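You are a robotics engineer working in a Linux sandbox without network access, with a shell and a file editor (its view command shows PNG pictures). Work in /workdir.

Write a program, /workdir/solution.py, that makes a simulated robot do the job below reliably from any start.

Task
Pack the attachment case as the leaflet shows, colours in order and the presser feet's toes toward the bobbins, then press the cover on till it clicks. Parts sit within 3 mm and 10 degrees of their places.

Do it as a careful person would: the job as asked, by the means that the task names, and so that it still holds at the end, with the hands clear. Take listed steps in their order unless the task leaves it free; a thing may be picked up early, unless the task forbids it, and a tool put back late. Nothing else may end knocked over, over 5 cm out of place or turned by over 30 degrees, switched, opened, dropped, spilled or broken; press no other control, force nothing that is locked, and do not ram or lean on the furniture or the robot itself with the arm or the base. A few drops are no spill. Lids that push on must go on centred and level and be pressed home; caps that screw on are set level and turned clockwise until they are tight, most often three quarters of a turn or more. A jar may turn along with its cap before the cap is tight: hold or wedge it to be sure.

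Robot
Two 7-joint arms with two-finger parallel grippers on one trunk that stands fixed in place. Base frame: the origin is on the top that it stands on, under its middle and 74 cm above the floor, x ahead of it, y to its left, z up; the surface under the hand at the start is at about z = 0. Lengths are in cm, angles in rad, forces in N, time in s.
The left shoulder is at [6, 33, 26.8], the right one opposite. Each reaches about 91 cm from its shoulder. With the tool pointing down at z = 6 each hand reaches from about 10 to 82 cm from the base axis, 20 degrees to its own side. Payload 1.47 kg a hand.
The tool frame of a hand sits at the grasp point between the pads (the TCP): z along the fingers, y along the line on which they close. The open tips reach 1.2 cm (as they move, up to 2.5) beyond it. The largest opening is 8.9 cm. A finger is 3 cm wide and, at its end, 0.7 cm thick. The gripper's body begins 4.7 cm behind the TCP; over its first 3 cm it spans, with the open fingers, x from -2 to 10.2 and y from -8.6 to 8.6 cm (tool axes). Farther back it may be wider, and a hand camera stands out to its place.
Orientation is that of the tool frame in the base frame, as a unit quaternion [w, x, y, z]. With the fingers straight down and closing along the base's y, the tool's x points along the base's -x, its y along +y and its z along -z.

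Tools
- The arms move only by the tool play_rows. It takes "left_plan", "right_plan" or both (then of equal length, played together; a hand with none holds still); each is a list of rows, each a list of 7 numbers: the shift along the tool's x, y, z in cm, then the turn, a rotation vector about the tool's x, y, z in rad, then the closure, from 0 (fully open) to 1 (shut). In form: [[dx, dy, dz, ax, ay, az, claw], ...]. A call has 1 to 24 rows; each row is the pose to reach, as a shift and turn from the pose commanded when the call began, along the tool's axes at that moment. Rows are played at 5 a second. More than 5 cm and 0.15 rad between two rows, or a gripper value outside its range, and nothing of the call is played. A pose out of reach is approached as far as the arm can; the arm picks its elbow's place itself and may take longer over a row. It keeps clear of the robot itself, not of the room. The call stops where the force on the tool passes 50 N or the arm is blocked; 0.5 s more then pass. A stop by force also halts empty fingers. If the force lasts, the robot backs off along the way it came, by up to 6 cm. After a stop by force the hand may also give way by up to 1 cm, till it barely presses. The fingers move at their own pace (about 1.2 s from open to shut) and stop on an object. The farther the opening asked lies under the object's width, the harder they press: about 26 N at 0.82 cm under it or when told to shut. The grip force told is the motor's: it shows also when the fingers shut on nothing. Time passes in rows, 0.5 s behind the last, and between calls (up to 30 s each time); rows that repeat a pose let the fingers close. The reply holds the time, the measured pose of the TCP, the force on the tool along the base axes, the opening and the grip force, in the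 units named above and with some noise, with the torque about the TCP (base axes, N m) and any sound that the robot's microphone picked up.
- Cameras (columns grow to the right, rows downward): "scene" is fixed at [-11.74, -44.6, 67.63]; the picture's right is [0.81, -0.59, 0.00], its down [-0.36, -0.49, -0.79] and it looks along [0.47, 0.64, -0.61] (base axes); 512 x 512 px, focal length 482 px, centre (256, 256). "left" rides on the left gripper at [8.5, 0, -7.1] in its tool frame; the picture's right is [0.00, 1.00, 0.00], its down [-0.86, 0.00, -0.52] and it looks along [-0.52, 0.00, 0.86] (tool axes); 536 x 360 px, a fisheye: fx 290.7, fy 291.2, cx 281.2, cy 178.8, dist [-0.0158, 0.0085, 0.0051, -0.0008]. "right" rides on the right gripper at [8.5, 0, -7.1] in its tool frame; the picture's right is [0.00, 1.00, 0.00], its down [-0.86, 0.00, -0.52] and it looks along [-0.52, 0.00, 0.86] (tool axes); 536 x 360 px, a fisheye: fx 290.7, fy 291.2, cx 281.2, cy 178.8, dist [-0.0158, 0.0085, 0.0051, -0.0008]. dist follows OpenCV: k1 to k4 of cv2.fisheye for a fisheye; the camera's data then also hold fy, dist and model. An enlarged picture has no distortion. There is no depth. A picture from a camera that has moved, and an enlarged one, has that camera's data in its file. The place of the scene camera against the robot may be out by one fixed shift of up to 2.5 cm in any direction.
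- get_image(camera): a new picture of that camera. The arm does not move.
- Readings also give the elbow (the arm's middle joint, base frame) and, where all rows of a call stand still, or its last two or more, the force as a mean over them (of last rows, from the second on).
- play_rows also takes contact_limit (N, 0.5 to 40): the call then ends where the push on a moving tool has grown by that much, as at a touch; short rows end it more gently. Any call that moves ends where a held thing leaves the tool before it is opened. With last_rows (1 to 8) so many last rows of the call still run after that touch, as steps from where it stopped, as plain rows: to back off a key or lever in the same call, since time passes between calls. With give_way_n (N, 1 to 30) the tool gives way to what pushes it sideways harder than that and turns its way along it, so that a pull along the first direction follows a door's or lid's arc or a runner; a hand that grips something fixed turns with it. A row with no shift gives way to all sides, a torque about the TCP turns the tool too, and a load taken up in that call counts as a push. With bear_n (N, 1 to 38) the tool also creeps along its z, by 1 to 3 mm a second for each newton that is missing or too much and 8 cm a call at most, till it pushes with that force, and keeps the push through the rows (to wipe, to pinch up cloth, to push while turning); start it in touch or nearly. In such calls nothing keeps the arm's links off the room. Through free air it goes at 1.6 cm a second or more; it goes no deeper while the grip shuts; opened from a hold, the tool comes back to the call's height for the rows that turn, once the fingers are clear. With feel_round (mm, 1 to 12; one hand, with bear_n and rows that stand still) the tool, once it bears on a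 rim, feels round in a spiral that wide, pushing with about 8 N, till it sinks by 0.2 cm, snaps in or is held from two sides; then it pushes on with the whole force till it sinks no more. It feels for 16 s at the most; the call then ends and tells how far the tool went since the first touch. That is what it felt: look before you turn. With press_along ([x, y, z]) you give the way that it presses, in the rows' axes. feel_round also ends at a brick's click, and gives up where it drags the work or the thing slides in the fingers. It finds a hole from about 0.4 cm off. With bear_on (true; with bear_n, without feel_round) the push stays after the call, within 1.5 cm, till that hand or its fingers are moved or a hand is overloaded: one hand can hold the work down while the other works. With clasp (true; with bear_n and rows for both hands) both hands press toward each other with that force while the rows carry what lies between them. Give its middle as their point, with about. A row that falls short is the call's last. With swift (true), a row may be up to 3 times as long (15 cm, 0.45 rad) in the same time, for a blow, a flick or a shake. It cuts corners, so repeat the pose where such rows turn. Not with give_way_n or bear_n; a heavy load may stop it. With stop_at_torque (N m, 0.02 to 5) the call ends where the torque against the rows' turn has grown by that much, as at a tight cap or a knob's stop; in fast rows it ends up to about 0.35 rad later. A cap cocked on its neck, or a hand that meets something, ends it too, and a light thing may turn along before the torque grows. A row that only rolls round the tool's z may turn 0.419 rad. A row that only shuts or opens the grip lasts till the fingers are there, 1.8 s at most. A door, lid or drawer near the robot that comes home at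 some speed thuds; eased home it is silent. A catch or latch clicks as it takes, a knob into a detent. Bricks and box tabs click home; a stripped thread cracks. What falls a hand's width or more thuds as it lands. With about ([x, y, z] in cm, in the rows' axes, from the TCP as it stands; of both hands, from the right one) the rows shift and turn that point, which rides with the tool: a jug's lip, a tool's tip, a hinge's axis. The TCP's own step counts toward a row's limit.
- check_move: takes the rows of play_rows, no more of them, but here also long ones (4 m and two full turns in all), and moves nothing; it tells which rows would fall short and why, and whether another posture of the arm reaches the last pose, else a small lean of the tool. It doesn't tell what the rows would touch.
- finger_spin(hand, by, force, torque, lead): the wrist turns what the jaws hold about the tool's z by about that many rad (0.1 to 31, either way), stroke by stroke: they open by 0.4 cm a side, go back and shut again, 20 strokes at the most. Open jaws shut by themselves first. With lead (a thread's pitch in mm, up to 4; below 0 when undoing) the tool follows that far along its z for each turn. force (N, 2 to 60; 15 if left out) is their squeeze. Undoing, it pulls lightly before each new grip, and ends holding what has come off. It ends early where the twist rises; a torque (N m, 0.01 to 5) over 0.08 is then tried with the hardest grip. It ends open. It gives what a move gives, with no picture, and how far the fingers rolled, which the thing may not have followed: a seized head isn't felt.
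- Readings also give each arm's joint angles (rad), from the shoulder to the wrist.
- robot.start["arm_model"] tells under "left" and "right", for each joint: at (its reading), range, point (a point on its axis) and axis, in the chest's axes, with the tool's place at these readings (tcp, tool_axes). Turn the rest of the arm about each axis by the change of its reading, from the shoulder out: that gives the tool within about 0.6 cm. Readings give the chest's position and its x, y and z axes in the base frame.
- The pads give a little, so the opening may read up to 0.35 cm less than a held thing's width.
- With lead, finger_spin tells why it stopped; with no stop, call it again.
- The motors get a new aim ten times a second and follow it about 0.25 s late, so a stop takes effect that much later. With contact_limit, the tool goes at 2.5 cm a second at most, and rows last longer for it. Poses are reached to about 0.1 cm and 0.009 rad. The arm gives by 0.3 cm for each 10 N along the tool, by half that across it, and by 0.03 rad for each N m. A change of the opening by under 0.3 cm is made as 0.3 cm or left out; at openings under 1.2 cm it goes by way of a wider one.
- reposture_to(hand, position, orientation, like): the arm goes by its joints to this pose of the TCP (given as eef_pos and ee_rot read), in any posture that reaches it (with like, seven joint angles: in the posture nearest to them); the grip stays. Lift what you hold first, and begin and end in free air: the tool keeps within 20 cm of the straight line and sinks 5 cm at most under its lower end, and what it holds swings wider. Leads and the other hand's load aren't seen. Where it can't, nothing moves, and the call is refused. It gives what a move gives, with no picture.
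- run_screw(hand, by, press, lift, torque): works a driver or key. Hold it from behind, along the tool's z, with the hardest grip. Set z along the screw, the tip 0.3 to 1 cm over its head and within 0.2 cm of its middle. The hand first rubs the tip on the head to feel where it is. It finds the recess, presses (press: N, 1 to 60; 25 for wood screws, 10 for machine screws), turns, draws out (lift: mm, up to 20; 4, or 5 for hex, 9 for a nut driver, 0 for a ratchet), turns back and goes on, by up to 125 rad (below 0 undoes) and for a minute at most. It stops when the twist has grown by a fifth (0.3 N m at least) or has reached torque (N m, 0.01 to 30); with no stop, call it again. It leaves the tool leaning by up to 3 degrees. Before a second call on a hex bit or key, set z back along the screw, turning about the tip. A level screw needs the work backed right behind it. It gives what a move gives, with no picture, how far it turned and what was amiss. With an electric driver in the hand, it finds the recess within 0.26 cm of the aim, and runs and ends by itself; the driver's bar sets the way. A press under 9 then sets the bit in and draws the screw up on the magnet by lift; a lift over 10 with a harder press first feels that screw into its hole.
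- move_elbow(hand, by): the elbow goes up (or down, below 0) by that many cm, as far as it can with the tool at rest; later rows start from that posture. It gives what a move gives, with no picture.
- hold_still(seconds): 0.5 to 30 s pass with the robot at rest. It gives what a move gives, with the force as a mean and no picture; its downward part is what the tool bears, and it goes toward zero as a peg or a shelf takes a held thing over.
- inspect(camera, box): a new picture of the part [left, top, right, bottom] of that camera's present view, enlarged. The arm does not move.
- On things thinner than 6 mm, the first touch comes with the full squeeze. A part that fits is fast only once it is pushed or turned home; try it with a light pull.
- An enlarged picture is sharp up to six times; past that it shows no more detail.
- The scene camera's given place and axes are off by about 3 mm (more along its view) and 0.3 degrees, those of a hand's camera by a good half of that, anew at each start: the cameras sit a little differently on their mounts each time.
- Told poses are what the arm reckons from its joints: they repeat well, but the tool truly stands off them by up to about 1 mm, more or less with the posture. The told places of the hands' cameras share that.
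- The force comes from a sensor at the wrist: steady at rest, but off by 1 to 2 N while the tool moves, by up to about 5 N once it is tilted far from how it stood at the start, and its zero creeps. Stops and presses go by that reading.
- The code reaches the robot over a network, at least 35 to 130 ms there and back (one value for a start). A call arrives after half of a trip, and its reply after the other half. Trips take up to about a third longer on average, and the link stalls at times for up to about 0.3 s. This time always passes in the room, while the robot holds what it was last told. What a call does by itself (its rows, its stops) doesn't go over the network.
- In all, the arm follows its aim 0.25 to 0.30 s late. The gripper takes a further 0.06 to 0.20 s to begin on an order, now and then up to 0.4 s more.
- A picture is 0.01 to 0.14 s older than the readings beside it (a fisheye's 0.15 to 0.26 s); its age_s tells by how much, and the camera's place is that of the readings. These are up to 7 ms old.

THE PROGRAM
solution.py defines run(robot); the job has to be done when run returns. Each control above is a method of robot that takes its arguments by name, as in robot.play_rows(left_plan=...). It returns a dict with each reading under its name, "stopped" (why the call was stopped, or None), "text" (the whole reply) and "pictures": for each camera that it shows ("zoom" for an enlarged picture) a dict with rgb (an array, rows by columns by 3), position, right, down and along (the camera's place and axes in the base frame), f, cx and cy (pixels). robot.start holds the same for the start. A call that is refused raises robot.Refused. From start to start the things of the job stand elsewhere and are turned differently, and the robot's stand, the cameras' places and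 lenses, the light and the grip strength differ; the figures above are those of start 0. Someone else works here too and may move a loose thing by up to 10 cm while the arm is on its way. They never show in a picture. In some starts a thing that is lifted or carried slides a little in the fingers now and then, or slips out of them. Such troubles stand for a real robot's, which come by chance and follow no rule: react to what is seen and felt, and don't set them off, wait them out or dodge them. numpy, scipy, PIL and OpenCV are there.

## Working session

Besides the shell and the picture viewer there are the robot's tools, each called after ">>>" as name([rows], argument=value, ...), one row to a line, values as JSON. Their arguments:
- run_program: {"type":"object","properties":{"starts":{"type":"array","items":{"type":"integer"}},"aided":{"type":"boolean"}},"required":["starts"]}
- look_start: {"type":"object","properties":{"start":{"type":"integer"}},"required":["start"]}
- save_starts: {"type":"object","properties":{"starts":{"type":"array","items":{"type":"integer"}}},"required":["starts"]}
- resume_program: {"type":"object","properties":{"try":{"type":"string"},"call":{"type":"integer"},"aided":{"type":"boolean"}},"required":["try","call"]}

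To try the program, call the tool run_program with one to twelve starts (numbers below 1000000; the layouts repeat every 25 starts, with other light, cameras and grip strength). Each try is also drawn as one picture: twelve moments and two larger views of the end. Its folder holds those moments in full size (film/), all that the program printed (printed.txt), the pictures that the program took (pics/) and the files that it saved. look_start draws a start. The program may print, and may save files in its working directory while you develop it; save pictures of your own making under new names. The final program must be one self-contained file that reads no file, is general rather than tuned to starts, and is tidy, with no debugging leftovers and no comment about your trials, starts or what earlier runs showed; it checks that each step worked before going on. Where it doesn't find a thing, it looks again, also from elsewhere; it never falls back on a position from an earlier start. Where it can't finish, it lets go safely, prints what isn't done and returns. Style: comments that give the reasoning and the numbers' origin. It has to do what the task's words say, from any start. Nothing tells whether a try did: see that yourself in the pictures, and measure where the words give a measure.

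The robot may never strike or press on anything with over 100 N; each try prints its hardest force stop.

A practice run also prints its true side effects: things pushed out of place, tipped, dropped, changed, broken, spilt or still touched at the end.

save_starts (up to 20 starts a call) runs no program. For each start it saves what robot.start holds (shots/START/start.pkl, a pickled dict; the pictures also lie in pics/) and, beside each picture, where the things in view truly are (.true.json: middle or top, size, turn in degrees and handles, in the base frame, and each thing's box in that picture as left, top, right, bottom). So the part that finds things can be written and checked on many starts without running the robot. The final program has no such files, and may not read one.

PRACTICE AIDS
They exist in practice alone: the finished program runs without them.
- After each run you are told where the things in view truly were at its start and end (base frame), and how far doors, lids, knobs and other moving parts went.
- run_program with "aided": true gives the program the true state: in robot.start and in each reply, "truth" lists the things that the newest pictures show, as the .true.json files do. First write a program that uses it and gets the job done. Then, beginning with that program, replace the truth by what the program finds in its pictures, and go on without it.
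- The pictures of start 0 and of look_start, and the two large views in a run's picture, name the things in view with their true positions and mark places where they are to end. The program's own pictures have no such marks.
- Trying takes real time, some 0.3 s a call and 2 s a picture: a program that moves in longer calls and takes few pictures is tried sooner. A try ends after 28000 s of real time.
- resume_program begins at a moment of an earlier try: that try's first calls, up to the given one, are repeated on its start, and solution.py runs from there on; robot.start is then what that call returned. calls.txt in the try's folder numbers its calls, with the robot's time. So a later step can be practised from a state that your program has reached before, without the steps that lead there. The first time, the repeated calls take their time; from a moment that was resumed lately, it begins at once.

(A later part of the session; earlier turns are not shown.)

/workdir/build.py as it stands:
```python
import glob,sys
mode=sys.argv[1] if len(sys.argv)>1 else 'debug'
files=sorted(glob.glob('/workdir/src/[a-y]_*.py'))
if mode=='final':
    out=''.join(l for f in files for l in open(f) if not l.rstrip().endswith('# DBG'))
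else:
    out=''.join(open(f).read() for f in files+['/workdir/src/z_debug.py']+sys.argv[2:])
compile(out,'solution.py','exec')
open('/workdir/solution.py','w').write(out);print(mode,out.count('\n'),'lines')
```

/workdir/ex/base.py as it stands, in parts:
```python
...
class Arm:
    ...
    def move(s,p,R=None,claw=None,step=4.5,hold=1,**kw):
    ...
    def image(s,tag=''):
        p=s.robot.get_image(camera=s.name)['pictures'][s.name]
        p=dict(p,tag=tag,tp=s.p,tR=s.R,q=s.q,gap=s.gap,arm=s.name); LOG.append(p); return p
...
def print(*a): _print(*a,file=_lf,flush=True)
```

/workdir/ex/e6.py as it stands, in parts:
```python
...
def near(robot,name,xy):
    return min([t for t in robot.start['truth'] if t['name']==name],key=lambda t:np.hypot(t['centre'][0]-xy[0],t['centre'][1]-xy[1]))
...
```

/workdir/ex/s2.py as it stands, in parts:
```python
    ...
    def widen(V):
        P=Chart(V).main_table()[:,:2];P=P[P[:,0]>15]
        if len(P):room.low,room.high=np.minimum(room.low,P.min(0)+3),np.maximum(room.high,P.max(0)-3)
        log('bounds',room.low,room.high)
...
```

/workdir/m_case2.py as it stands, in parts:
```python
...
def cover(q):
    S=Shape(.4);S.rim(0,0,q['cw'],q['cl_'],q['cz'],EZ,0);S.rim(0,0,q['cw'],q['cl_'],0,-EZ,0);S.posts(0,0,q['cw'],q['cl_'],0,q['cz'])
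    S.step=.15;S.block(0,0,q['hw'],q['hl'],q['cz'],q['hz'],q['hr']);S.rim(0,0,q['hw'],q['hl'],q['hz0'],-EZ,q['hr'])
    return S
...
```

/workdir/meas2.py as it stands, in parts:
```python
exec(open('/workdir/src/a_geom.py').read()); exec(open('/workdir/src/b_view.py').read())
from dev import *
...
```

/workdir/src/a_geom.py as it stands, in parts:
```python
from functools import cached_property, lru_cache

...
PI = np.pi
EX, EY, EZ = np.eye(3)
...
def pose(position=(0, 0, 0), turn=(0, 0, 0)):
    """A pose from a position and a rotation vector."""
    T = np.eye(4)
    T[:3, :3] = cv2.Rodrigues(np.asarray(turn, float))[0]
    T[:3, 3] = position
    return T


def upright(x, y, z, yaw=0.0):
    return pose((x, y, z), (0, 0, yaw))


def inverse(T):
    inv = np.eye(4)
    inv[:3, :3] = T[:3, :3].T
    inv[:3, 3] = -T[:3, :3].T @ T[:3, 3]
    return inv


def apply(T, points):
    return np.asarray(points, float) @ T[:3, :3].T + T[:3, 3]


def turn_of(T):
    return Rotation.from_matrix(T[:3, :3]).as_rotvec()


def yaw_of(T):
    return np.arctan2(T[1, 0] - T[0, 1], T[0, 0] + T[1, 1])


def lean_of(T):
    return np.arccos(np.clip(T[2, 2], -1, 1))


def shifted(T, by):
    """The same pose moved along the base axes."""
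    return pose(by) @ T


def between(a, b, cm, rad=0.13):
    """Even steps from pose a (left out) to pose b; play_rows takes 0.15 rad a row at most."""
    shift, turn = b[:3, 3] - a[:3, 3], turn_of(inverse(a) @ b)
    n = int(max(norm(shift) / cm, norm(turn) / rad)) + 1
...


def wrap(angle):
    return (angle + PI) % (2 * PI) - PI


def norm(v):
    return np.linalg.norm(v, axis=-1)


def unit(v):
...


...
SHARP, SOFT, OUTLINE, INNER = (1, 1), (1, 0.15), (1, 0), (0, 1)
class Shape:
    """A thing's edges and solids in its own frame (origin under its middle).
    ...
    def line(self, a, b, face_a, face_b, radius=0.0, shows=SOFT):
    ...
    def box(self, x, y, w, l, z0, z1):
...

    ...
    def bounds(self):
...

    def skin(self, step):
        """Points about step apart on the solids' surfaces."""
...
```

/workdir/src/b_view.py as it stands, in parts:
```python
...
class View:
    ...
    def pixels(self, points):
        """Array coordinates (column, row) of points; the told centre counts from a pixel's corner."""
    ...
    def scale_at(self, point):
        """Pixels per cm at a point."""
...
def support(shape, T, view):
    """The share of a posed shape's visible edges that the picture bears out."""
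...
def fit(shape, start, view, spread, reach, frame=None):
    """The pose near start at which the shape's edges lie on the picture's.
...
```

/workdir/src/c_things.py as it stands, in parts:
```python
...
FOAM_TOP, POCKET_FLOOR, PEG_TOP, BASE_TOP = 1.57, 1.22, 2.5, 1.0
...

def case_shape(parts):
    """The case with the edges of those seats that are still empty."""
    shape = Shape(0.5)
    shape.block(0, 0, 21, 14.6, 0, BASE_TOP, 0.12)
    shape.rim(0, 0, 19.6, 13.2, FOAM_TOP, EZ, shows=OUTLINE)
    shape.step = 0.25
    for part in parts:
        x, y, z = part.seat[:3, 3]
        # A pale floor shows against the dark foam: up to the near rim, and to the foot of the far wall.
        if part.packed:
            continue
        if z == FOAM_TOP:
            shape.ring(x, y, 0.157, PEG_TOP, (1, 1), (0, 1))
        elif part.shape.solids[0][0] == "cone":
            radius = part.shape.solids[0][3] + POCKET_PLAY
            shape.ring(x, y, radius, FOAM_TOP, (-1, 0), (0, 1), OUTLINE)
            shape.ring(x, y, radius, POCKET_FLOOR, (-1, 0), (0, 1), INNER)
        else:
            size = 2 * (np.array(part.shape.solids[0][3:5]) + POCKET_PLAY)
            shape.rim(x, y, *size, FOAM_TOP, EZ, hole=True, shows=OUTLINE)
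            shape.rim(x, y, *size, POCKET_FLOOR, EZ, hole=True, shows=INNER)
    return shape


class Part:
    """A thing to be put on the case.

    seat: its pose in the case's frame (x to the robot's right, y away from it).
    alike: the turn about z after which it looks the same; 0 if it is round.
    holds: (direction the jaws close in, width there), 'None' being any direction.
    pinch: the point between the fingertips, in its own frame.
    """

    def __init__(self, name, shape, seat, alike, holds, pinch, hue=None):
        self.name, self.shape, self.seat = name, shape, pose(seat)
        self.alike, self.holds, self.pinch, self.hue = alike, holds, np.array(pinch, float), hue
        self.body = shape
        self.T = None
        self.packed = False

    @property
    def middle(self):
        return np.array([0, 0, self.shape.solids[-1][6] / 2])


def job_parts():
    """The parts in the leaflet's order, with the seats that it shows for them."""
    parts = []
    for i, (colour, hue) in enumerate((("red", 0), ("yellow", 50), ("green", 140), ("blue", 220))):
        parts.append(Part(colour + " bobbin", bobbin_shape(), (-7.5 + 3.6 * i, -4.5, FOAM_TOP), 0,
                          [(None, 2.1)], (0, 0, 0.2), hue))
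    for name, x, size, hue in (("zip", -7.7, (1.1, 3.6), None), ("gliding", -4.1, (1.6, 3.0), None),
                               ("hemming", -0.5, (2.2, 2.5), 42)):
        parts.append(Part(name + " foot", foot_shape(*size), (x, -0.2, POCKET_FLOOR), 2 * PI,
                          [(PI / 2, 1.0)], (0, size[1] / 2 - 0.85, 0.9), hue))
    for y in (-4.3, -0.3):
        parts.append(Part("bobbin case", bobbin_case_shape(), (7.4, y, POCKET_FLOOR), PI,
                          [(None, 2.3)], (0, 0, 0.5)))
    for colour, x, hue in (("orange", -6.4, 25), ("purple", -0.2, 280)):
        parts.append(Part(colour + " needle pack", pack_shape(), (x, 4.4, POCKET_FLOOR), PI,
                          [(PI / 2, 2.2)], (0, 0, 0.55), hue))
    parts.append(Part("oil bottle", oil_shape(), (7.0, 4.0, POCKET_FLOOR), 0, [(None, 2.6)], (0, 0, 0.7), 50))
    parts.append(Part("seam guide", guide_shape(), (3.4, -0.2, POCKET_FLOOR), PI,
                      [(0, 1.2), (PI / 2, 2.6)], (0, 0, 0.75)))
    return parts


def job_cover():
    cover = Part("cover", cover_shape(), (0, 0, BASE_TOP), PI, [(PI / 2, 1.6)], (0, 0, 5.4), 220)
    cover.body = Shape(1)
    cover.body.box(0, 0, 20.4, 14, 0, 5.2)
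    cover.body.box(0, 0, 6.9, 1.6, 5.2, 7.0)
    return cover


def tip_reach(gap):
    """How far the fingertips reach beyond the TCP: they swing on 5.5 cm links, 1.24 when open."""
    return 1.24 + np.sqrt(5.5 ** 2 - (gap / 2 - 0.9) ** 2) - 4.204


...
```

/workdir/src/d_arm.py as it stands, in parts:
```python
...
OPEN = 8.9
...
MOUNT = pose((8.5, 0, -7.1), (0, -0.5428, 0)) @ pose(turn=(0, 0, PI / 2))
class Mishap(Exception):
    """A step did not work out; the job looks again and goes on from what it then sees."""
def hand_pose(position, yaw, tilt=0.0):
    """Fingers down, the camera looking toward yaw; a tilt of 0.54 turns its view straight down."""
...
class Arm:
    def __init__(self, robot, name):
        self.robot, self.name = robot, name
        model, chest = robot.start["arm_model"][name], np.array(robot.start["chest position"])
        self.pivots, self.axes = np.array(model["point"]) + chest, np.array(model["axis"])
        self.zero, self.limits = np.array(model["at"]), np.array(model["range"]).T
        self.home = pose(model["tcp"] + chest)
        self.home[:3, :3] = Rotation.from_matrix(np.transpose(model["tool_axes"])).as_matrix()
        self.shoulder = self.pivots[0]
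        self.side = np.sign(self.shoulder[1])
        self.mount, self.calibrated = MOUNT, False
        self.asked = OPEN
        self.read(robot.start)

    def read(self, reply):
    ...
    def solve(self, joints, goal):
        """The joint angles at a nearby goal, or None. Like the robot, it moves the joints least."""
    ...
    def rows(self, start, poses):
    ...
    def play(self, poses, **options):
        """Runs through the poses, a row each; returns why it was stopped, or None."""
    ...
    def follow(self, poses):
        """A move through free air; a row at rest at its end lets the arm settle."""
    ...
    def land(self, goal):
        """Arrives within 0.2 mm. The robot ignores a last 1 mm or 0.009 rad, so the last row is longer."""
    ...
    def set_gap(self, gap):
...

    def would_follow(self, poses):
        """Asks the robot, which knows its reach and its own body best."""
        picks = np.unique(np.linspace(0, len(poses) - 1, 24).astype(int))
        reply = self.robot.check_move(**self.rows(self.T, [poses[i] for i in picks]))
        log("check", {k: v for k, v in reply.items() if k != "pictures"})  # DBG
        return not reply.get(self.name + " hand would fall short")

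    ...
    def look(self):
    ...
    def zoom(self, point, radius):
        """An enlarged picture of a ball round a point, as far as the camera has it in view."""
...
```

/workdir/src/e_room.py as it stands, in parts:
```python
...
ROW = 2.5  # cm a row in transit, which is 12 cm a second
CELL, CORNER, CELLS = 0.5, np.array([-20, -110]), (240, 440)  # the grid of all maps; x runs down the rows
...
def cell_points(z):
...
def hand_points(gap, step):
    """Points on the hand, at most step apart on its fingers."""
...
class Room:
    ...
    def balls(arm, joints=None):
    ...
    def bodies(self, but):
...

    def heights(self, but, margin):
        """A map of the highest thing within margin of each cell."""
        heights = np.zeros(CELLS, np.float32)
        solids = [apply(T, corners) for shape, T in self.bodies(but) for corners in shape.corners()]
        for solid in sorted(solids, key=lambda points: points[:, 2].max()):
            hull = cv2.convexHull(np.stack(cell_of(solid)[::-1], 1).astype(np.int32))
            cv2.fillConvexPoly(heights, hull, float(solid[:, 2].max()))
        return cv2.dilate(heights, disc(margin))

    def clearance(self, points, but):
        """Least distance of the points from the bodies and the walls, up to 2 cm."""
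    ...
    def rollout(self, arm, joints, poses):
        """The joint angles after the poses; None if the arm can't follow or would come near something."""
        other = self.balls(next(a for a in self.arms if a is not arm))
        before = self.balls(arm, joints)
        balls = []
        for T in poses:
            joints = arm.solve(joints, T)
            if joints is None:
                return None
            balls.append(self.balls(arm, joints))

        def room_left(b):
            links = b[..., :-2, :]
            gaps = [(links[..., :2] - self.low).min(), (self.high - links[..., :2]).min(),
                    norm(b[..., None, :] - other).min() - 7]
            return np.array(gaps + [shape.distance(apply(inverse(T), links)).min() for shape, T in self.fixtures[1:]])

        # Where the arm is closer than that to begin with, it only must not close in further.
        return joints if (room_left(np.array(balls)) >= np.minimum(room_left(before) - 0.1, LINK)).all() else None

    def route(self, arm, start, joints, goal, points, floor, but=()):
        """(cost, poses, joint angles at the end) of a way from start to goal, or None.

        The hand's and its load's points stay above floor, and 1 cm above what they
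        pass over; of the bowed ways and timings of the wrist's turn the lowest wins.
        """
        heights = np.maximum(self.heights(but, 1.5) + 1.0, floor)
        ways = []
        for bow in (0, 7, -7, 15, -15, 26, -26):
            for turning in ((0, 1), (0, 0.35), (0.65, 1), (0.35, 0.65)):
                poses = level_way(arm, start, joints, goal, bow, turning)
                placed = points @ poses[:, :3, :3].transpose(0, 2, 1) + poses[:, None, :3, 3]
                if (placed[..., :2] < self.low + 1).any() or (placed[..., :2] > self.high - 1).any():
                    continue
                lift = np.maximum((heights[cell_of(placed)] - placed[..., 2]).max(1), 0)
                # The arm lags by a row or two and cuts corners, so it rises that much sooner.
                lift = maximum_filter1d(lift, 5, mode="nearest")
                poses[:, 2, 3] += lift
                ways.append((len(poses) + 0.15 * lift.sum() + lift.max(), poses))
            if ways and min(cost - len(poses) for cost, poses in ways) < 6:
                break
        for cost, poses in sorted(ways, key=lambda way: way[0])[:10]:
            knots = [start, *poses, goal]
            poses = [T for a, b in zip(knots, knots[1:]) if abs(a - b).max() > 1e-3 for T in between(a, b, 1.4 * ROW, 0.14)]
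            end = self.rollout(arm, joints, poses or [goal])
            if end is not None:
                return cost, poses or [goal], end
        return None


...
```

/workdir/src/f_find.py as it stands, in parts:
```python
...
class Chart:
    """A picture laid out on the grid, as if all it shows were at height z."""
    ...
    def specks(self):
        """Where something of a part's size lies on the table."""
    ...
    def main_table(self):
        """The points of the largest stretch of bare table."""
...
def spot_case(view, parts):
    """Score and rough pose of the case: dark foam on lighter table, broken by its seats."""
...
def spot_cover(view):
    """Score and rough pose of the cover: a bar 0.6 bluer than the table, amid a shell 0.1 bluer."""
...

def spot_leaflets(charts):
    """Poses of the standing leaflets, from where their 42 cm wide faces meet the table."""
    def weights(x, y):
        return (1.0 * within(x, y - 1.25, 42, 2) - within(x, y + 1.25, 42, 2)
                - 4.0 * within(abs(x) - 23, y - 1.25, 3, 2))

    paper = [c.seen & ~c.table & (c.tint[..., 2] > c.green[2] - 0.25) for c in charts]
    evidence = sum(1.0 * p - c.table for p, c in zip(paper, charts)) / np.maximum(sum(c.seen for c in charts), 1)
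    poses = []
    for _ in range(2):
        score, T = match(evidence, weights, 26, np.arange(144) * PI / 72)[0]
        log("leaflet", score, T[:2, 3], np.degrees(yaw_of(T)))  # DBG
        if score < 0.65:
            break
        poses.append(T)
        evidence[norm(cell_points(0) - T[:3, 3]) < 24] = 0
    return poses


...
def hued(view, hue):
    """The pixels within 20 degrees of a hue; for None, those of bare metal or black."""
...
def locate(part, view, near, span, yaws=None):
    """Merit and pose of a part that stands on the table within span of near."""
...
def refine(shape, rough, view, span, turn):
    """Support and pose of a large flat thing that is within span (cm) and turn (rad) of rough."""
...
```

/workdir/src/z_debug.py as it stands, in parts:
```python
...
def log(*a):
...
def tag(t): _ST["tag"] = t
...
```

```bash
cd /workdir && python - <<'E'
s=open('src/f_find.py').read()
s=s.replace('''def spot_leaflets(charts):
    """Poses of the standing leaflets, from where their 42 cm wide faces meet the table."""''','''def spot_leaflets(charts, low, high):
    """Poses of the leaflets that stand between low and high, from where their faces meet the table."""''')
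s=s.replace('''    poses = []
    for _ in range(2):
        score''','''    # Walls are as pale as paper.
    evidence *= ((charts[0].points[..., :2] > low) & (charts[0].points[..., :2] < high)).all(-1)
    poses = []
    for _ in range(2):
        score''')
s=s.replace('''        poses.append(T)
        evidence[''','''        for reach in (1.5, 0.6):
            for chart in charts:
                T = fit(leaflet_shape(), T, chart.view, (0.5, 0.3, 0.01, 1e-4, 1e-4, 0.01), reach)
        log("leaflet fit", T[:2, 3], np.degrees(yaw_of(T)))  # DBG
        poses.append(T)
        evidence[''')
open('src/f_find.py','w').write(s)

s=open('src/c_things.py').read()
s=s.replace('''def case_shape(parts):''','''def leaflet_shape():
    """An A3 card that leans back by 27 degrees, from the middle of its foot; its prop ends 19.3 cm behind."""
    shape = Shape(1.0)
    top, front = np.array([0, 13.5, 26.5]), unit(np.array([0, -26.5, 13.5]))
    for end, out in ((0 * top, -unit(top)), (top, unit(top))):
        shape.line(end - 21 * EX, end + 21 * EX, front, out, shows=SHARP)
    for side in (-1, 1):
        shape.line(side * 21 * EX, top + side * 21 * EX, front, side * EX, shows=SHARP)
    return shape


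def leaflet_body():
    """The leaflet as a stair of boxes, 0.5 cm too large for the error of its pose."""
    shape = Shape(1.0)
    for z in np.arange(0, 27, 3):
        front = z * 13.5 / 26.5 - 0.5
        shape.box(0, (front + 19.8) / 2, 43, 19.8 - front, z, z + 3)
    return shape


def case_shape(parts):''')
s=s.replace('''    pinch: the point between the fingertips, in its own frame.
    """

    def __init__(self, name, shape, seat, alike, holds, pinch, hue=None):''','''    pinch: the point between the fingertips, in its own frame.
    shown: how far toward the camera it is held from the fingers' middle, lest they hide it.
    """

    def __init__(self, name, shape, seat, alike, holds, pinch, hue=None, shown=0.0):''')
s=s.replace('''        self.body = shape
        self.T = None
''','''        self.body, self.shown = shape, shown
        self.T, self.merit = None, 0.0
''')
s=s.replace('''[(PI / 2, 1.0)], (0, size[1] / 2 - 0.85, 0.9), hue))''','''[(PI / 2, 1.0), (0, 0.8)], (0, size[1] / 2 - 0.85, 0.9), hue, 0.8))''')
s=s.replace('''[(PI / 2, 2.2)], (0, 0, 0.55), hue))''','''[(PI / 2, 2.2), (0, 4.8)], (0, 0, 0.55), hue))''')
s=s.replace('''[(0, 1.2), (PI / 2, 2.6)], (0, 0, 0.75)))''','''[(0, 1.2), (PI / 2, 2.6)], (0, 0, 0.75), None, 0.7))''')
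s=s.replace('''PI, [(PI / 2, 1.6)], (0, 0, 5.4), 220)''','''PI, [(PI / 2, 1.6), (0, 6.9)], (0, 0, 5.4), 220)''')
s=s.replace('''def tip_reach(gap):''','''def job_case():
    case = Part("case", None, (0, 0, 0), 2 * PI, [], (0, 0, 0))
    case.body = Shape(1)
    case.body.box(0, 0, 21, 14.6, 0, FOAM_TOP)
    case.body.box(-2.1, -4.5, 11.4, 0.6, FOAM_TOP, PEG_TOP)
    return case


def tip_reach(gap):''')
open('src/c_things.py','w').write(s)

s=open('src/e_room.py').read()
s=s.replace('''            poses = [T for a, b in zip(knots, knots[1:]) if abs(a - b).max() > 1e-3 for T in between(a, b, 1.4 * ROW, 0.14)]
            end = self.rollout(arm, joints, poses or [goal])
            if end is not None:
                return cost, poses or [goal], end
        return None
''','''            # The map knows no overhangs, so the way down to the goal is checked against the bodies.
            if any(self.clearance(apply(T, points), but) < 0.2 for T in between(poses[-1], goal, 3)):
                continue
            legs = [between(a, b, 1.4 * ROW, 0.14) for a, b in zip(knots, knots[1:]) if abs(a - b).max() > 0.002]
            poses = sum(legs, []) or [goal]
            end = self.rollout(arm, joints, poses)
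            if end is not None:
                return poses, end
        return None
''')
s=s.replace('''"""(cost, poses, joint angles at the end) of a way from start to goal, or None.''','''"""The poses of a way from start to goal and the joint angles at its end, or None.''')
s=s.replace('''    def heights(self, but, margin):''','''    def widen(self, chart):
        """Moves the walls out to the table's visible edge, less 3 cm of green glow on their feet."""
        table = chart.main_table()[:, :2]
        if len(table):
            self.low, self.high = np.minimum(self.low, table.min(0) + 3), np.maximum(self.high, table.max(0) - 3)

    def other(self, arm):
        return next(a for a in self.arms if a is not arm)

    def heights(self, but, margin):''')
s=s.replace("other = self.balls(next(a for a in self.arms if a is not arm))","other = self.balls(self.other(arm))")
s+='''

def travel(room, arm, goal, floor=8.5):
    """Takes an empty hand to goal if there is a way; its tips stay above floor, over all that is loose."""
    way = room.route(arm, arm.T, arm.joints, goal, hand_points(round(arm.asked, 1), 1.0), floor)
    if way is None or not arm.would_follow(way[0]):
        return False
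    arm.follow(way[0])
    return True
'''
open('src/e_room.py','w').write(s)
s=open('src/d_arm.py').read()
s=s.replace('''        log("check", {k: v for k, v in reply.items() if k != "pictures"})  # DBG
        return not reply.get(self.name + " hand would fall short")''','''        if "every row is in reach" not in reply["text"]: log("check", reply["text"][:400])  # DBG
        return "fall short" not in reply["text"]''')
open('src/d_arm.py','w').write(s)
E
cat > src/g_scout.py <<'E'


# ----------------------------------------------------------------------------
# Keeping track of where everything is
# ----------------------------------------------------------------------------

HIGH = 36.0  # a TCP this high clears the 26.5 cm of a leaflet, wherever that stands
SURE, LIKELY = 0.6, 0.36  # merits: wrong shapes stay under the first, and few right ones under the second


class Scout:
    def __init__(self, arms):
        self.arms = arms
        self.parts, self.cover, self.case = job_parts(), job_cover(), job_case()
        self.room = Room(arms, [self.case, self.cover, *self.parts])
        self.charts = []

    def missing(self, least):
        return [thing for thing in self.room.things if thing.T is None or thing.merit < least]

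    def lose(self, thing):
        thing.T, thing.merit = None, 0.0

    def set_case(self, T):
        self.case.T, self.case.merit = T, 1.0
        for thing in self.room.things:
            if thing.packed:
                thing.T = T @ thing.seat

    def lookouts(self, near):
        """(arm, pose) pairs to look from: over near, if given, then over all the table in reach."""
        for arm in self.arms:
            if near is not None:
                for twist in (0, 1.5, -1.5):
                    yaw = arm.bearing(pose(near)) + PI + twist
                    yield arm, hand_pose((near[0], near[1], HIGH - 8), yaw, 0.4)
        if not self.charts:
            # The first looks only turn the wrist: the walls are not known yet.
            for arm in self.arms:
                yield arm, hand_pose((*arm.T[:2, 3], HIGH), PI, 0.2)
        # With a tilt of 0.3 the picture spans about 1 m by 60 cm round the hand; three turns fill the circle.
        for x, y in ((34, 23), (44, 4), (24, 8), (50, 24), (32, 46)):
            for arm in self.arms[::-1]:
                for yaw in (PI, PI / 2, -PI / 2):
                    yield arm, hand_pose((x, arm.side * y, HIGH), yaw, 0.3)

    def survey(self, near=None):
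        """Looks from one place after another until nothing is missing."""
        first, lookouts, zoomed, looks = not self.charts, list(self.lookouts(near)), [], 0
        # Four looks at first, so that leaflets and walls are seen from both sides.
        while self.missing(SURE if looks < 7 else LIKELY) or (first and looks < 4):
            done = next((i for i, (arm, T) in enumerate(lookouts) if travel(self.room, arm, T, 30 if first else 8.5)), None)
            if done is None:
                break
            self.take_in(lookouts.pop(done)[0], zoomed)
            looks += 1
        if first:
            self.room.fixtures += [(leaflet_body(), T) for T in spot_leaflets(self.charts, self.room.low, self.room.high)]
        for thing in self.missing(LIKELY):
            self.lose(thing)
        log("survey", looks, self.room.low, self.room.high, *["\n   %s %.2f %s" % (t.name, t.merit, None if t.T is None else (t.T[:3, 3].round(2), round(np.degrees(yaw_of(t.T))))) for t in self.room.things])  # DBG

    def take_in(self, arm, zoomed):
        """Finds what is missing in one picture, with an enlarged one of each find."""
        tag("survey")  # DBG
        view = arm.look()
        self.charts.append(Chart(view))
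        self.room.widen(self.charts[-1])
        if self.case.T is None:
            self.find_case(arm, view)
        if self.cover.T is None:
            score, rough = spot_cover(view)
            if score > 0.6:
                self.cover.T = rough
                if not self.see_cover(arm, 1.2):
                    self.lose(self.cover)
        for speck in Chart(view, 0.8).specks():
            wanted = [part for part in self.missing(SURE) if part in self.parts]
            known = [t.T[:2, 3] for t in self.parts if t.T is not None and t not in wanted]
            tried = sum(norm(speck - point) < 2.5 for point in zoomed)
            if wanted and tried < 3 and self.in_play(speck) and all(norm(speck[:2] - xy) > 2.6 for xy in known):
                zoomed.append(speck)
                self.identify(arm, speck, wanted)

    def in_play(self, point):
        """The job's parts lie within an arm's length of the case; the winder's bobbins, farther off, don't."""
        if self.case.T is None or norm(point - self.case.T[:3, 3]) > 65:
            return False
        return self.cover.T is None or self.cover.body.distance(apply(inverse(self.cover.T), point)) > 0.5

    def identify(self, arm, speck, wanted):
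        tag(("speck", speck))  # DBG
        view = arm.zoom(speck, 4.5)
        around = norm(np.indices(view.image.shape[1::-1]).T - view.pixels(speck)) < 1.5 * view.scale_at(speck)
        # Of two parts with one name, the one that is less sure gets the find.
        kinds = {part.name: part for part in sorted(self.parts, key=lambda p: -p.merit)}.values()
        finds = [(*locate(part, view, speck, 2.0), part) for part in kinds if hued(view, part.hue)[around].mean() > 0.1]
        log("speck", speck, *["%s %.2f" % (f[2].name, f[0]) for f in finds])  # DBG
        score, T, part = max(finds, key=lambda find: find[0], default=(0, None, None))
        rivals = [p for p in wanted if T is not None and p.T is not None and norm((p.T - T)[:2, 3]) < 2]
        if part in wanted and score > max(p.merit for p in [part, *rivals]):
            for rival in rivals:
                self.lose(rival)
            part.T, part.merit = T, score

    def find_case(self, arm, view):
        """Whether the case shows anywhere in a whole picture."""
        score, rough = spot_case(view, self.parts)
        log("spot case", score, rough[:2, 3])  # DBG
        return score > 0.5 and self.room.clearance(apply(rough, [(0, 0, 3)]), self.room.things) > 1 and \
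            self.fit_case(arm.zoom(rough[:3, 3], 14), rough) is not None

    def fit_case(self, view, rough):
        """The case's pose from a picture of it, or None if it isn't within about 1 cm of rough."""
        view.screens += [(part.body, rough @ part.seat) for part in self.parts if part.packed]
        score, T = refine(case_shape(self.parts), upright(*rough[:2, 3], 0, yaw_of(rough)), view, 1.2, 0.06)
        log("case fit", view.n, "%.2f" % score, T[:3, 3], turn_of(T @ pose(turn=PI / 2 * EZ)))  # DBG
        if score < 0.55:
            return None
        self.set_case(T)
        return T

    def see_cover(self, arm, span):
        """Whether the cover is within span of where it is taken to be; if so, its pose is made exact."""
        tag("cover")  # DBG
        score, T = refine(self.cover.shape, self.cover.T, arm.zoom(apply(self.cover.T, 5 * EZ), 14), span, 0.12)
        log("cover fit", "%.2f" % score, T[:3, 3], turn_of(T))  # DBG
        if score > 0.5:
            self.cover.T, self.cover.merit = T, score
        return score > 0.5

    def calibrate(self, arm):
        """Finds how the camera sits on its mount: seen from all round, the case must stay in one place."""
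        tag("cal")  # DBG
        sights = []
        way = -np.sign(arm.twist(arm.T))
        for twist, tilt, distance in ((-2.0, 0.5, 26), (-1.0, 0.1, 22), (0, 0.5, 20), (1.0, 0.1, 28), (2.0, 0.4, 23)):
            T = hand_pose((0, 0, 0), arm.bearing(self.case.T) + PI + way * twist, tilt)
            T = shifted(T, apply(self.case.T, EZ) - apply(T @ MOUNT, distance * EZ))
            if travel(self.room, arm, T):
                before, view = self.case.T, arm.zoom(apply(self.case.T, EZ), 13)
                if self.fit_case(view, before) is None:
                    self.lose(self.case)
                    raise Mishap("the case is not where it was")
                sights.append((arm.T, inverse(view.camera) @ self.case.T))
        arm.calibrated = True
        if len(sights) >= 2:
            arm.mount, T = solve_mount(sights)
            self.set_case(T)


def solve_mount(sights):
    """The mount and the case's pose that suit all (tool pose, case in the camera's frame) pairs."""
    def errors(x):
        # Spreads: the mount's as described, the table's height, and one sight's scatter.
        terms = [x[:3] / 0.4, x[3:6] / 0.004, x[8:9] / 0.05]
        for tool, seen in sights:
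            off = inverse(upright(*x[6:])) @ tool @ MOUNT @ pose(x[:3], x[3:6]) @ seen
            terms += [off[:3, 3] / 0.025, turn_of(off) / 0.0025]
        return np.concatenate(terms)

    case = sights[-1][0] @ MOUNT @ sights[-1][1]
    result = least_squares(errors, [0] * 6 + [*case[:2, 3], 0, yaw_of(case)], loss="soft_l1")
    x = result.x
    log("mount", len(sights), x, result.fun[7:].reshape(-1, 6).std(0))  # DBG
    return MOUNT @ pose(x[:3], x[3:6]), upright(*x[6:])
E
cat > src/h_plan.py <<'E'


# ----------------------------------------------------------------------------
# Choosing an arm, a grip and a way
# ----------------------------------------------------------------------------

SPARE, LOOSE = 1.4, 0.6  # by how much the jaws are wider than a part when they take it, and when they let go
HOVER = 4.5  # the hand looks from this far back before it takes something

Grip = namedtuple("Grip", "tool width cost")  # tool: its pose in the part's frame
Plan = namedtuple("Plan", "arm part grip goal")


def backed(T, cm):
    return T @ pose((0, 0, -cm))


def grips_on(part, tilts):
    for rank, (direction, width) in enumerate(part.holds):
        for yaw in np.arange(12) * PI / 6 if direction is None else (direction - PI / 2, direction + PI / 2):
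            for tilt in tilts:
                # Tilted, the 3 cm wide fingers hold the part 0.5 cm from their lower corner.
                off = -np.sign(tilt) if tilt else part.shown
                pinch = part.pinch + 0.5 * abs(np.sin(tilt)) * EZ
                tool = hand_pose(pinch, yaw, tilt) @ pose((-off, 0, -tip_reach(width)))
                yield Grip(tool, width, 3 * rank + 8 * abs(tilt))


def load_points(part, grip):
    """Points on the hand and what it holds, in the tool frame."""
    return np.vstack([hand_points(grip.width, 1.0), apply(inverse(grip.tool), part.body.skin(0.8))])


def lifted(tool):
    """Where a carry starts and ends: 1.2 cm back, and farther if the hand leans to get under something."""
    return backed(tool, 1.2 + 6 * (PI - lean_of(tool)))


class Planner:
    def __init__(self, scout):
        self.scout, self.room = scout, scout.room

    def crowding(self, tool, gap, but):
        """A cost for little room round the hand on its way in; infinite under 1.5 mm."""
        points = hand_points(round(gap, 1), 0.4)
        free = min(self.room.clearance(apply(backed(tool, cm), points), but) for cm in (0, HOVER / 2, HOVER))
        return np.inf if free < 0.15 else 6 * max(1.2 - free, 0) ** 2

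    @staticmethod
    def strain(arm, tool):
        """A cost for a wrist near its stop and an arm near its limits, 17 and 71 cm from shoulder to wrist."""
        twist, reach = abs(arm.twist(tool)), norm(apply(tool, -24.7 * EZ) - arm.shoulder)
        if twist > 2.9 or not 17 < reach < 71:
            return np.inf
        return 4 * max(twist - 2, 0) ** 2 + 0.3 * max(26 - reach, reach - 60, 0)

    def options(self, part, goals, tilts, beside):
        """Per arm, the (cost, plan) pairs that are sound at both ends, the best first."""
        options = {arm: [] for arm in self.room.arms}
        for grip in grips_on(part, tilts):
            take = part.T @ grip.tool
            cost = grip.cost + self.crowding(take, grip.width + SPARE, [part, *beside])
            for goal in goals if cost < np.inf else ():
                give = goal @ grip.tool
                costs = {arm: self.strain(arm, take) + self.strain(arm, give) + 0.5 * abs(arm.twist(take) - arm.twist(give))
                         + 0.3 * abs(arm.twist(take) - arm.twist(arm.T)) + 2 * arm.parked for arm in options}
                if min(costs.values()) < np.inf:
                    total = cost + self.crowding(give, grip.width + LOOSE, [part, self.scout.case])
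                    for arm in options:
                        if total + costs[arm] < np.inf:
                            options[arm].append((total + costs[arm], Plan(arm, part, grip, goal)))
        return [sorted(pairs, key=lambda pair: pair[0]) for pairs in options.values() if pairs]

    def over(self, plan):
        """Where the carry ends: a seat is looked at from above what is packed round it."""
        give = plan.goal @ plan.grip.tool
        if plan.goal[2, 3] < BASE_TOP / 2:
            return lifted(give)
        return shifted(give, (5.5 if plan.part is self.scout.cover else 3.0) * EZ)

    def carry(self, plan, start, joints):
        return self.room.route(plan.arm, start, joints, self.over(plan), load_points(plan.part, plan.grip), 0, [plan.part])

    def approach(self, plan):
        """The way to the part, provided that the arm can do all the rest of the plan from there; else None."""
        arm, take = plan.arm, plan.part.T @ plan.grip.tool
        points = hand_points(round(plan.grip.width + SPARE, 1), 1.0)
        there = self.room.route(arm, arm.T, arm.joints, backed(take, HOVER), points, 8.5, [plan.part])
        if there is None:
            return None
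        joints = self.room.rollout(arm, there[1], [take, lifted(take)])
        onward = None if joints is None else self.carry(plan, lifted(take), joints)
        give = plan.goal @ plan.grip.tool
        if onward is None or self.room.rollout(arm, onward[1], [give]) is None:
            return None
        return there[0] if arm.would_follow(there[0], [take], onward[0], [give]) else None

    def choose(self, part, goals, tilts, beside=()):
        """The best plan that holds up, with the way to its start; None if there is none."""
        for options in sorted(self.options(part, goals, tilts, beside), key=lambda pairs: pairs[0][0]):
            arm = options[0][1].arm
            self.park(self.room.other(arm))
            if not arm.calibrated:
                arm.parked = False
                self.scout.calibrate(arm)
            failed = []
            for cost, plan in options:
                # What failed with a grip twice is likely the grip's fault.
                if sum(grip is plan.grip for grip in failed) < 2 and len(failed) < 24:
                    way = self.approach(plan)
                    log("option", arm.name, part.name, "cost %.1f" % cost, "w", plan.grip.width, "lean %.2f" % (PI - lean_of(plan.grip.tool)), "twists %.2f %.2f" % (arm.twist(part.T @ plan.grip.tool), arm.twist(plan.goal @ plan.grip.tool)), way and len(way))  # DBG
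                    if way:
                        return plan, way
                    failed.append(plan.grip)
        return None

    def park(self, arm):
        """Out of the other arm's way: high up, and as far to its own side as the walls allow."""
        for bearing in () if arm.parked else arm.side * np.array([1.0, 0.6, 0.2, -0.1, -0.4]):
            position = arm.shoulder + (40 * np.cos(bearing), 40 * np.sin(bearing), HIGH - arm.shoulder[2])
            if travel(self.room, arm, hand_pose(position, bearing + PI)):
                arm.parked = True
                log("parked", arm.name, bearing, arm.joints)  # DBG
                return

    def free_places(self, part):
        """Poses on bare table, where both arms reach, with the most room round them."""
        points = cell_points(0)
        space = CELL * cv2.distanceTransform((self.room.heights([part], 0) == 0).astype(np.uint8), cv2.DIST_L2, 5)
        # The hand needs more room by tall things than by parts.
        tall = CELL * cv2.distanceTransform((self.room.heights([part], 0) < 6).astype(np.uint8), cv2.DIST_L2, 5)
        reach = np.array([norm(points[..., :2] - arm.shoulder[:2]) for arm in self.room.arms])
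        size = norm(part.body.bounds[1][:2])
        worth = np.minimum(np.minimum(space - size, 5), tall - 9) - 0.03 * norm(points - part.T[:3, 3])
        worth[(reach.max(0) > 62) | (reach.min(0) < 26) | (points[..., 0] < 18)] = -np.inf
        places = []
        for _ in range(3):
            best = points[np.unravel_index(worth.argmax(), CELLS)]
            worth[norm(points - best) < 5] = -np.inf
            places += [upright(*best, yaw) for yaw in np.arange(6) * PI / 3]
        return places
E
cat > src/i_job.py <<'E'


# ----------------------------------------------------------------------------
# The job
# ----------------------------------------------------------------------------

SQUEEZE = 0.8  # asked under a part's width, this gives the full 26 N
TILTS = (0, 0.3, -0.3, 0.55, -0.55)


class Job:
    def __init__(self, robot):
        self.arms = [Arm(robot, name) for name in ("left", "right")]
        _ST["arms"] = self.arms  # DBG
        self.scout = Scout(self.arms)
        self.room, self.planner = self.scout.room, Planner(self.scout)
        self.parts, self.cover, self.case = self.scout.parts, self.scout.cover, self.scout.case
        self.last_seen = None

    def begin(self):
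        tag("start")  # DBG
        for arm in self.arms:
            self.room.widen(Chart(arm.view(arm.robot.start["pictures"][arm.name])))
            arm.follow(between(arm.T, shifted(arm.T, (HIGH - arm.T[2, 3]) * EZ), 4.5))
            # At its highest the elbow stands in line between shoulder and hand, away from the walls.
            arm.read(arm.robot.move_elbow(hand=arm.name, by=15))
        self.scout.survey()

    def pack(self, part):
        """Does steps until the part sits in its seat; gives up after eight mishaps or detours."""
        for _ in range(8):
            try:
                if part.T is None or self.case.T is None:
                    self.scout.survey(self.last_seen)
                if part.T is None or self.case.T is None:
                    return
                self.step(part)
                if part.packed:
                    return
            except Mishap as trouble:
                print(f"{part.name}: {trouble}")
                log("MISHAP", part.name, trouble)  # DBG

    def step(self, part):
        """Takes the part to its seat or, if no one grip can do that, to a better place on the table."""
        log("==", part.name, part.T[:3, 3])  # DBG
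        turns = np.arange(0, 2 * PI - 0.01, part.alike or PI / 2)
        seats = [self.case.T @ part.seat @ pose(turn=turn * EZ) for turn in turns]
        choice = self.planner.choose(part, seats, TILTS if part is self.cover else (0,))
        to_seat = choice is not None
        choice = choice or self.planner.choose(part, self.planner.free_places(part), TILTS)
        if choice is None:
            raise Mishap("no arm can take it where it lies")
        plan = self.pick(*choice)
        self.bring(plan)
        if to_seat:
            self.seat(plan)
        else:
            self.set_down(plan)

    def lost(self, part, point, why):
        self.scout.lose(part)
        self.last_seen = point
        return Mishap(why)

    def pick(self, plan, way):
        """Takes hold of the part; returns the plan with the grip as it came out."""
        arm, part, grip, _ = plan
        arm.asked, arm.parked = min(grip.width + SPARE, OPEN), False
        arm.follow(way)
        before = part.T
        if not self.see_again(arm, part):
            raise self.lost(part, before[:3, 3], "it is not where it was")
        if not part.alike:
            part.T = upright(*part.T[:3, 3], yaw_of(before))
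        take = part.T @ grip.tool
        if self.planner.crowding(take, arm.asked, [part]) == np.inf:
            raise Mishap("it lies otherwise than it seemed from afar")
        arm.land(backed(take, HOVER - 1))
        if arm.play(between(arm.T, take, 0.5) + [take], contact_limit=5):
            arm.follow(between(arm.T, backed(take, HOVER), 1.5))
            raise Mishap("the fingers met something on their way down")
        arm.set_gap(grip.width - SQUEEZE)
        log("gripped", arm.gap, (inverse(take) @ arm.T)[:3, 3], arm.force)  # DBG
        if abs(arm.gap - grip.width + 0.1) > 0.3:
            arm.set_gap(grip.width + SPARE)
            arm.follow(between(arm.T, backed(take, HOVER), 1.5))
            raise self.lost(part, before[:3, 3], "the jaws did not close on it")
        # The jaws have drawn it to their middle, and square if they close on flat sides.
        tool = grip.tool @ pose((inverse(take) @ arm.T)[:3, 3] * (1, 0, 1))
        return plan._replace(grip=grip._replace(tool=tool))

    def see_again(self, arm, part):
        if part is self.cover:
            return self.scout.see_cover(arm, 1.2)
        tag(("pick", part.name, part.T))  # DBG
        view = arm.zoom(apply(part.T, part.middle), 4)
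        score, T = locate(part, view, part.T[:3, 3], 1.5)
        log("pick fit", view.n, "%.2f" % score, T is not None and ((T - part.T)[:3, 3], round(wrap(yaw_of(T) - yaw_of(part.T)), 2)))  # DBG
        if score < 0.4:
            return False
        if part.alike:
            T = T @ pose(turn=part.alike * round(wrap(yaw_of(part.T) - yaw_of(T)) / part.alike) * EZ)
        part.T, part.merit = T, 1.0
        return True

    def holding(self, plan):
        """Goes on only if the jaws are still held apart by the part."""
        arm, part, grip, _ = plan
        if arm.gap < grip.width - 0.45 or "left the tool" in (arm.stopped or ""):
            point = (arm.T @ inverse(grip.tool))[:3, 3]
            log("DROP", part.name, point, arm.gap)  # DBG
            tag("drop"); arm.zoom(point * (1, 1, 0), 7)  # DBG
            raise self.lost(part, point, "it slipped out of the fingers")

    def move_loaded(self, plan, move, *arguments):
        try:
            move(*arguments)
        finally:
            self.holding(plan)

    def bring(self, plan):
        arm = plan.arm
        start = lifted(arm.T)
        way = self.planner.carry(plan, start, arm.solve(arm.joints, start))
        if way is None:
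            raise Mishap("no way was found to carry it")
        log("carry", len(way[0]), "top", max(T[2, 3] for T in way[0]) - arm.T[2, 3])  # DBG
        self.move_loaded(plan, arm.follow, between(arm.T, start, 0.7) + way[0])

    def release(self, plan, back):
        plan.arm.set_gap(plan.grip.width + LOOSE)
        plan.arm.follow(between(plan.arm.T, backed(plan.arm.T, back), 1.2))

    def set_down(self, plan):
        arm, part, grip, goal = plan
        arm.play(between(arm.T, shifted(goal @ grip.tool, -0.3 * EZ), 0.2), contact_limit=3)
        part.T = goal
        self.release(plan, HOVER)

    def seat(self, plan):
        arm, part, grip, goal = plan
        on_case = inverse(self.case.T) @ goal
        on_case = part.seat @ pose(turn=round(yaw_of(on_case) / (PI / 2)) * PI / 2 * EZ)
        rim = 0.6 if part is self.cover else (PEG_TOP if part.seat[2, 3] == FOAM_TOP else FOAM_TOP) - part.seat[2, 3]
        for attempt in range(3):
            held = self.look_at_seat(plan)
            target = self.case.T @ on_case @ inverse(held)
            self.move_loaded(plan, arm.land, shifted(target, (rim + 0.3 + 4.2 * (part is self.cover)) * EZ))
            if part is self.cover:
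                self.move_loaded(plan, arm.land, shifted(target, (rim + 0.3) * EZ))
            arm.play(between(arm.T, shifted(target, -0.4 * EZ), 0.1), contact_limit=2.5)
            short = arm.T[2, 3] - target[2, 3]
            log("probe", part.name, "short %.2f" % short, "side", (arm.T - target)[:2, 3], arm.force)  # DBG
            self.holding(plan)
            if short < (0.3 if part is self.cover else 0.17):
                break
            tag(("rim", part.name, held)); arm.zoom(apply(arm.T @ held, part.middle), 3)  # DBG
            self.move_loaded(plan, arm.follow, between(arm.T, self.planner.over(plan), 1.0))
        part.T = self.case.T @ on_case
        if part is self.cover:
            self.press(plan)
        self.release(plan, 3.5)
        part.packed = True
        self.check(arm, part)

    def look_at_seat(self, plan):
        """Finds the case and the part's pose in the tool frame from one stand, so that the arm's errors cancel."""
        arm, part, grip, goal = plan
        held = inverse(grip.tool)
        tag(("seat", part.name, held))  # DBG
        view = arm.zoom(goal[:3, 3], 14 if part is self.cover else 8)
        if part is not self.cover:
            view.screens.append((part.body, arm.T @ held))
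        if self.scout.fit_case(view, self.case.T) is None:
            raise Mishap("the case is not where it was")
        tag(("held", part.name, held))  # DBG
        if part is not self.cover:
            view = arm.zoom(apply(arm.T @ held, part.middle), 3)
        else:
            view.screens = view.screens[:1]
        frame = arm.T @ pose((0, 0, tip_reach(grip.width)))
        spin = 0.1 if part.holds[0][0] is None and part.alike else 0.004
        starts = [shifted(arm.T @ held, frame[:3, 0] * dx) for dx in (0, -0.12, 0.12)]
        fits = [fit(part.shape, T, view, (0.15, 0.08, 0.01, 0.004, 0.006, spin), 0.08, frame) for T in starts]
        score, T = max(((support(part.shape, T, view), T) for T in fits), key=lambda pair: pair[0])
        D = inverse(frame) @ T @ inverse(arm.T @ held) @ frame  # DBG
        log("held fit", view.n, "%.2f" % score, D[:3, 3], turn_of(D))  # DBG
        return inverse(arm.T) @ T

    def check(self, arm, part):
        tag(("after", part.name, part.T))  # DBG
        view = arm.zoom(apply(part.T, part.middle), 14 if part is self.cover else 3.5)
        T = fit(part.shape, part.T, view, (0.1, 0.1, 0.02, 0.005, 0.005, 0.05), 0.1)
        D = inverse(part.T) @ T  # DBG
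        log("after", view.n, part.name, "%.2f" % support(part.shape, T, view), D[:3, 3], turn_of(D))  # DBG

    def press(self, plan):
        arm = plan.arm
        for limit in (25, 33, 40):
            arm.play(between(arm.T, shifted(arm.T, -1.8 * EZ), 0.1), contact_limit=limit)
            log("press", limit, arm.T[:3, 3], arm.force, arm.heard)  # DBG
            if "snap" in arm.heard or "click" in arm.heard:
                return

    def finish(self):
        for arm in self.arms:
            arm.parked = False
            self.planner.park(arm)


def run(robot):
    job = Job(robot)
    job.begin()
    for part in job.parts:
        job.pack(part)
    if all(part.packed for part in job.parts):
        job.pack(job.cover)
    job.finish()
    print("not done:", [t.name for t in job.parts + [job.cover] if not t.packed])
E
python - <<'E'
s=open('/workdir/src/d_arm.py').read()
s=s.replace("self.mount, self.calibrated = MOUNT, False","self.mount, self.calibrated, self.parked = MOUNT, False, False")
s=s.replace('''    def would_follow(self, poses):
        """Asks the robot, which knows its reach and its own body best."""
        picks = np.unique(np.linspace(0, len(poses) - 1, 24).astype(int))
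        reply = self.robot.check_move(**self.rows(self.T, [poses[i] for i in picks]))
''','''    def would_follow(self, *legs):
        """Asks the robot, which knows its reach and its own body best; it takes 24 rows."""
        picks = [leg[i] for leg in legs for i in np.unique(np.linspace(0, len(leg) - 1, 11).astype(int))]
        reply = self.robot.check_move(**self.rows(self.T, picks))
''')
open('/workdir/src/d_arm.py','w').write(s)
s=open('/workdir/src/a_geom.py').read()
s=s.replace("from functools","from collections import namedtuple\nfrom functools")
open('/workdir/src/a_geom.py','w').write(s)
s=open('/workdir/src/e_room.py').read()
s=s.replace("""    arm.follow(way[0])
    return True""","""    arm.parked = False
    arm.follow(way[0])
    return True""")
open('/workdir/src/e_room.py','w').write(s)
E
python build.py debug
```

```text
debug 1626 lines
```

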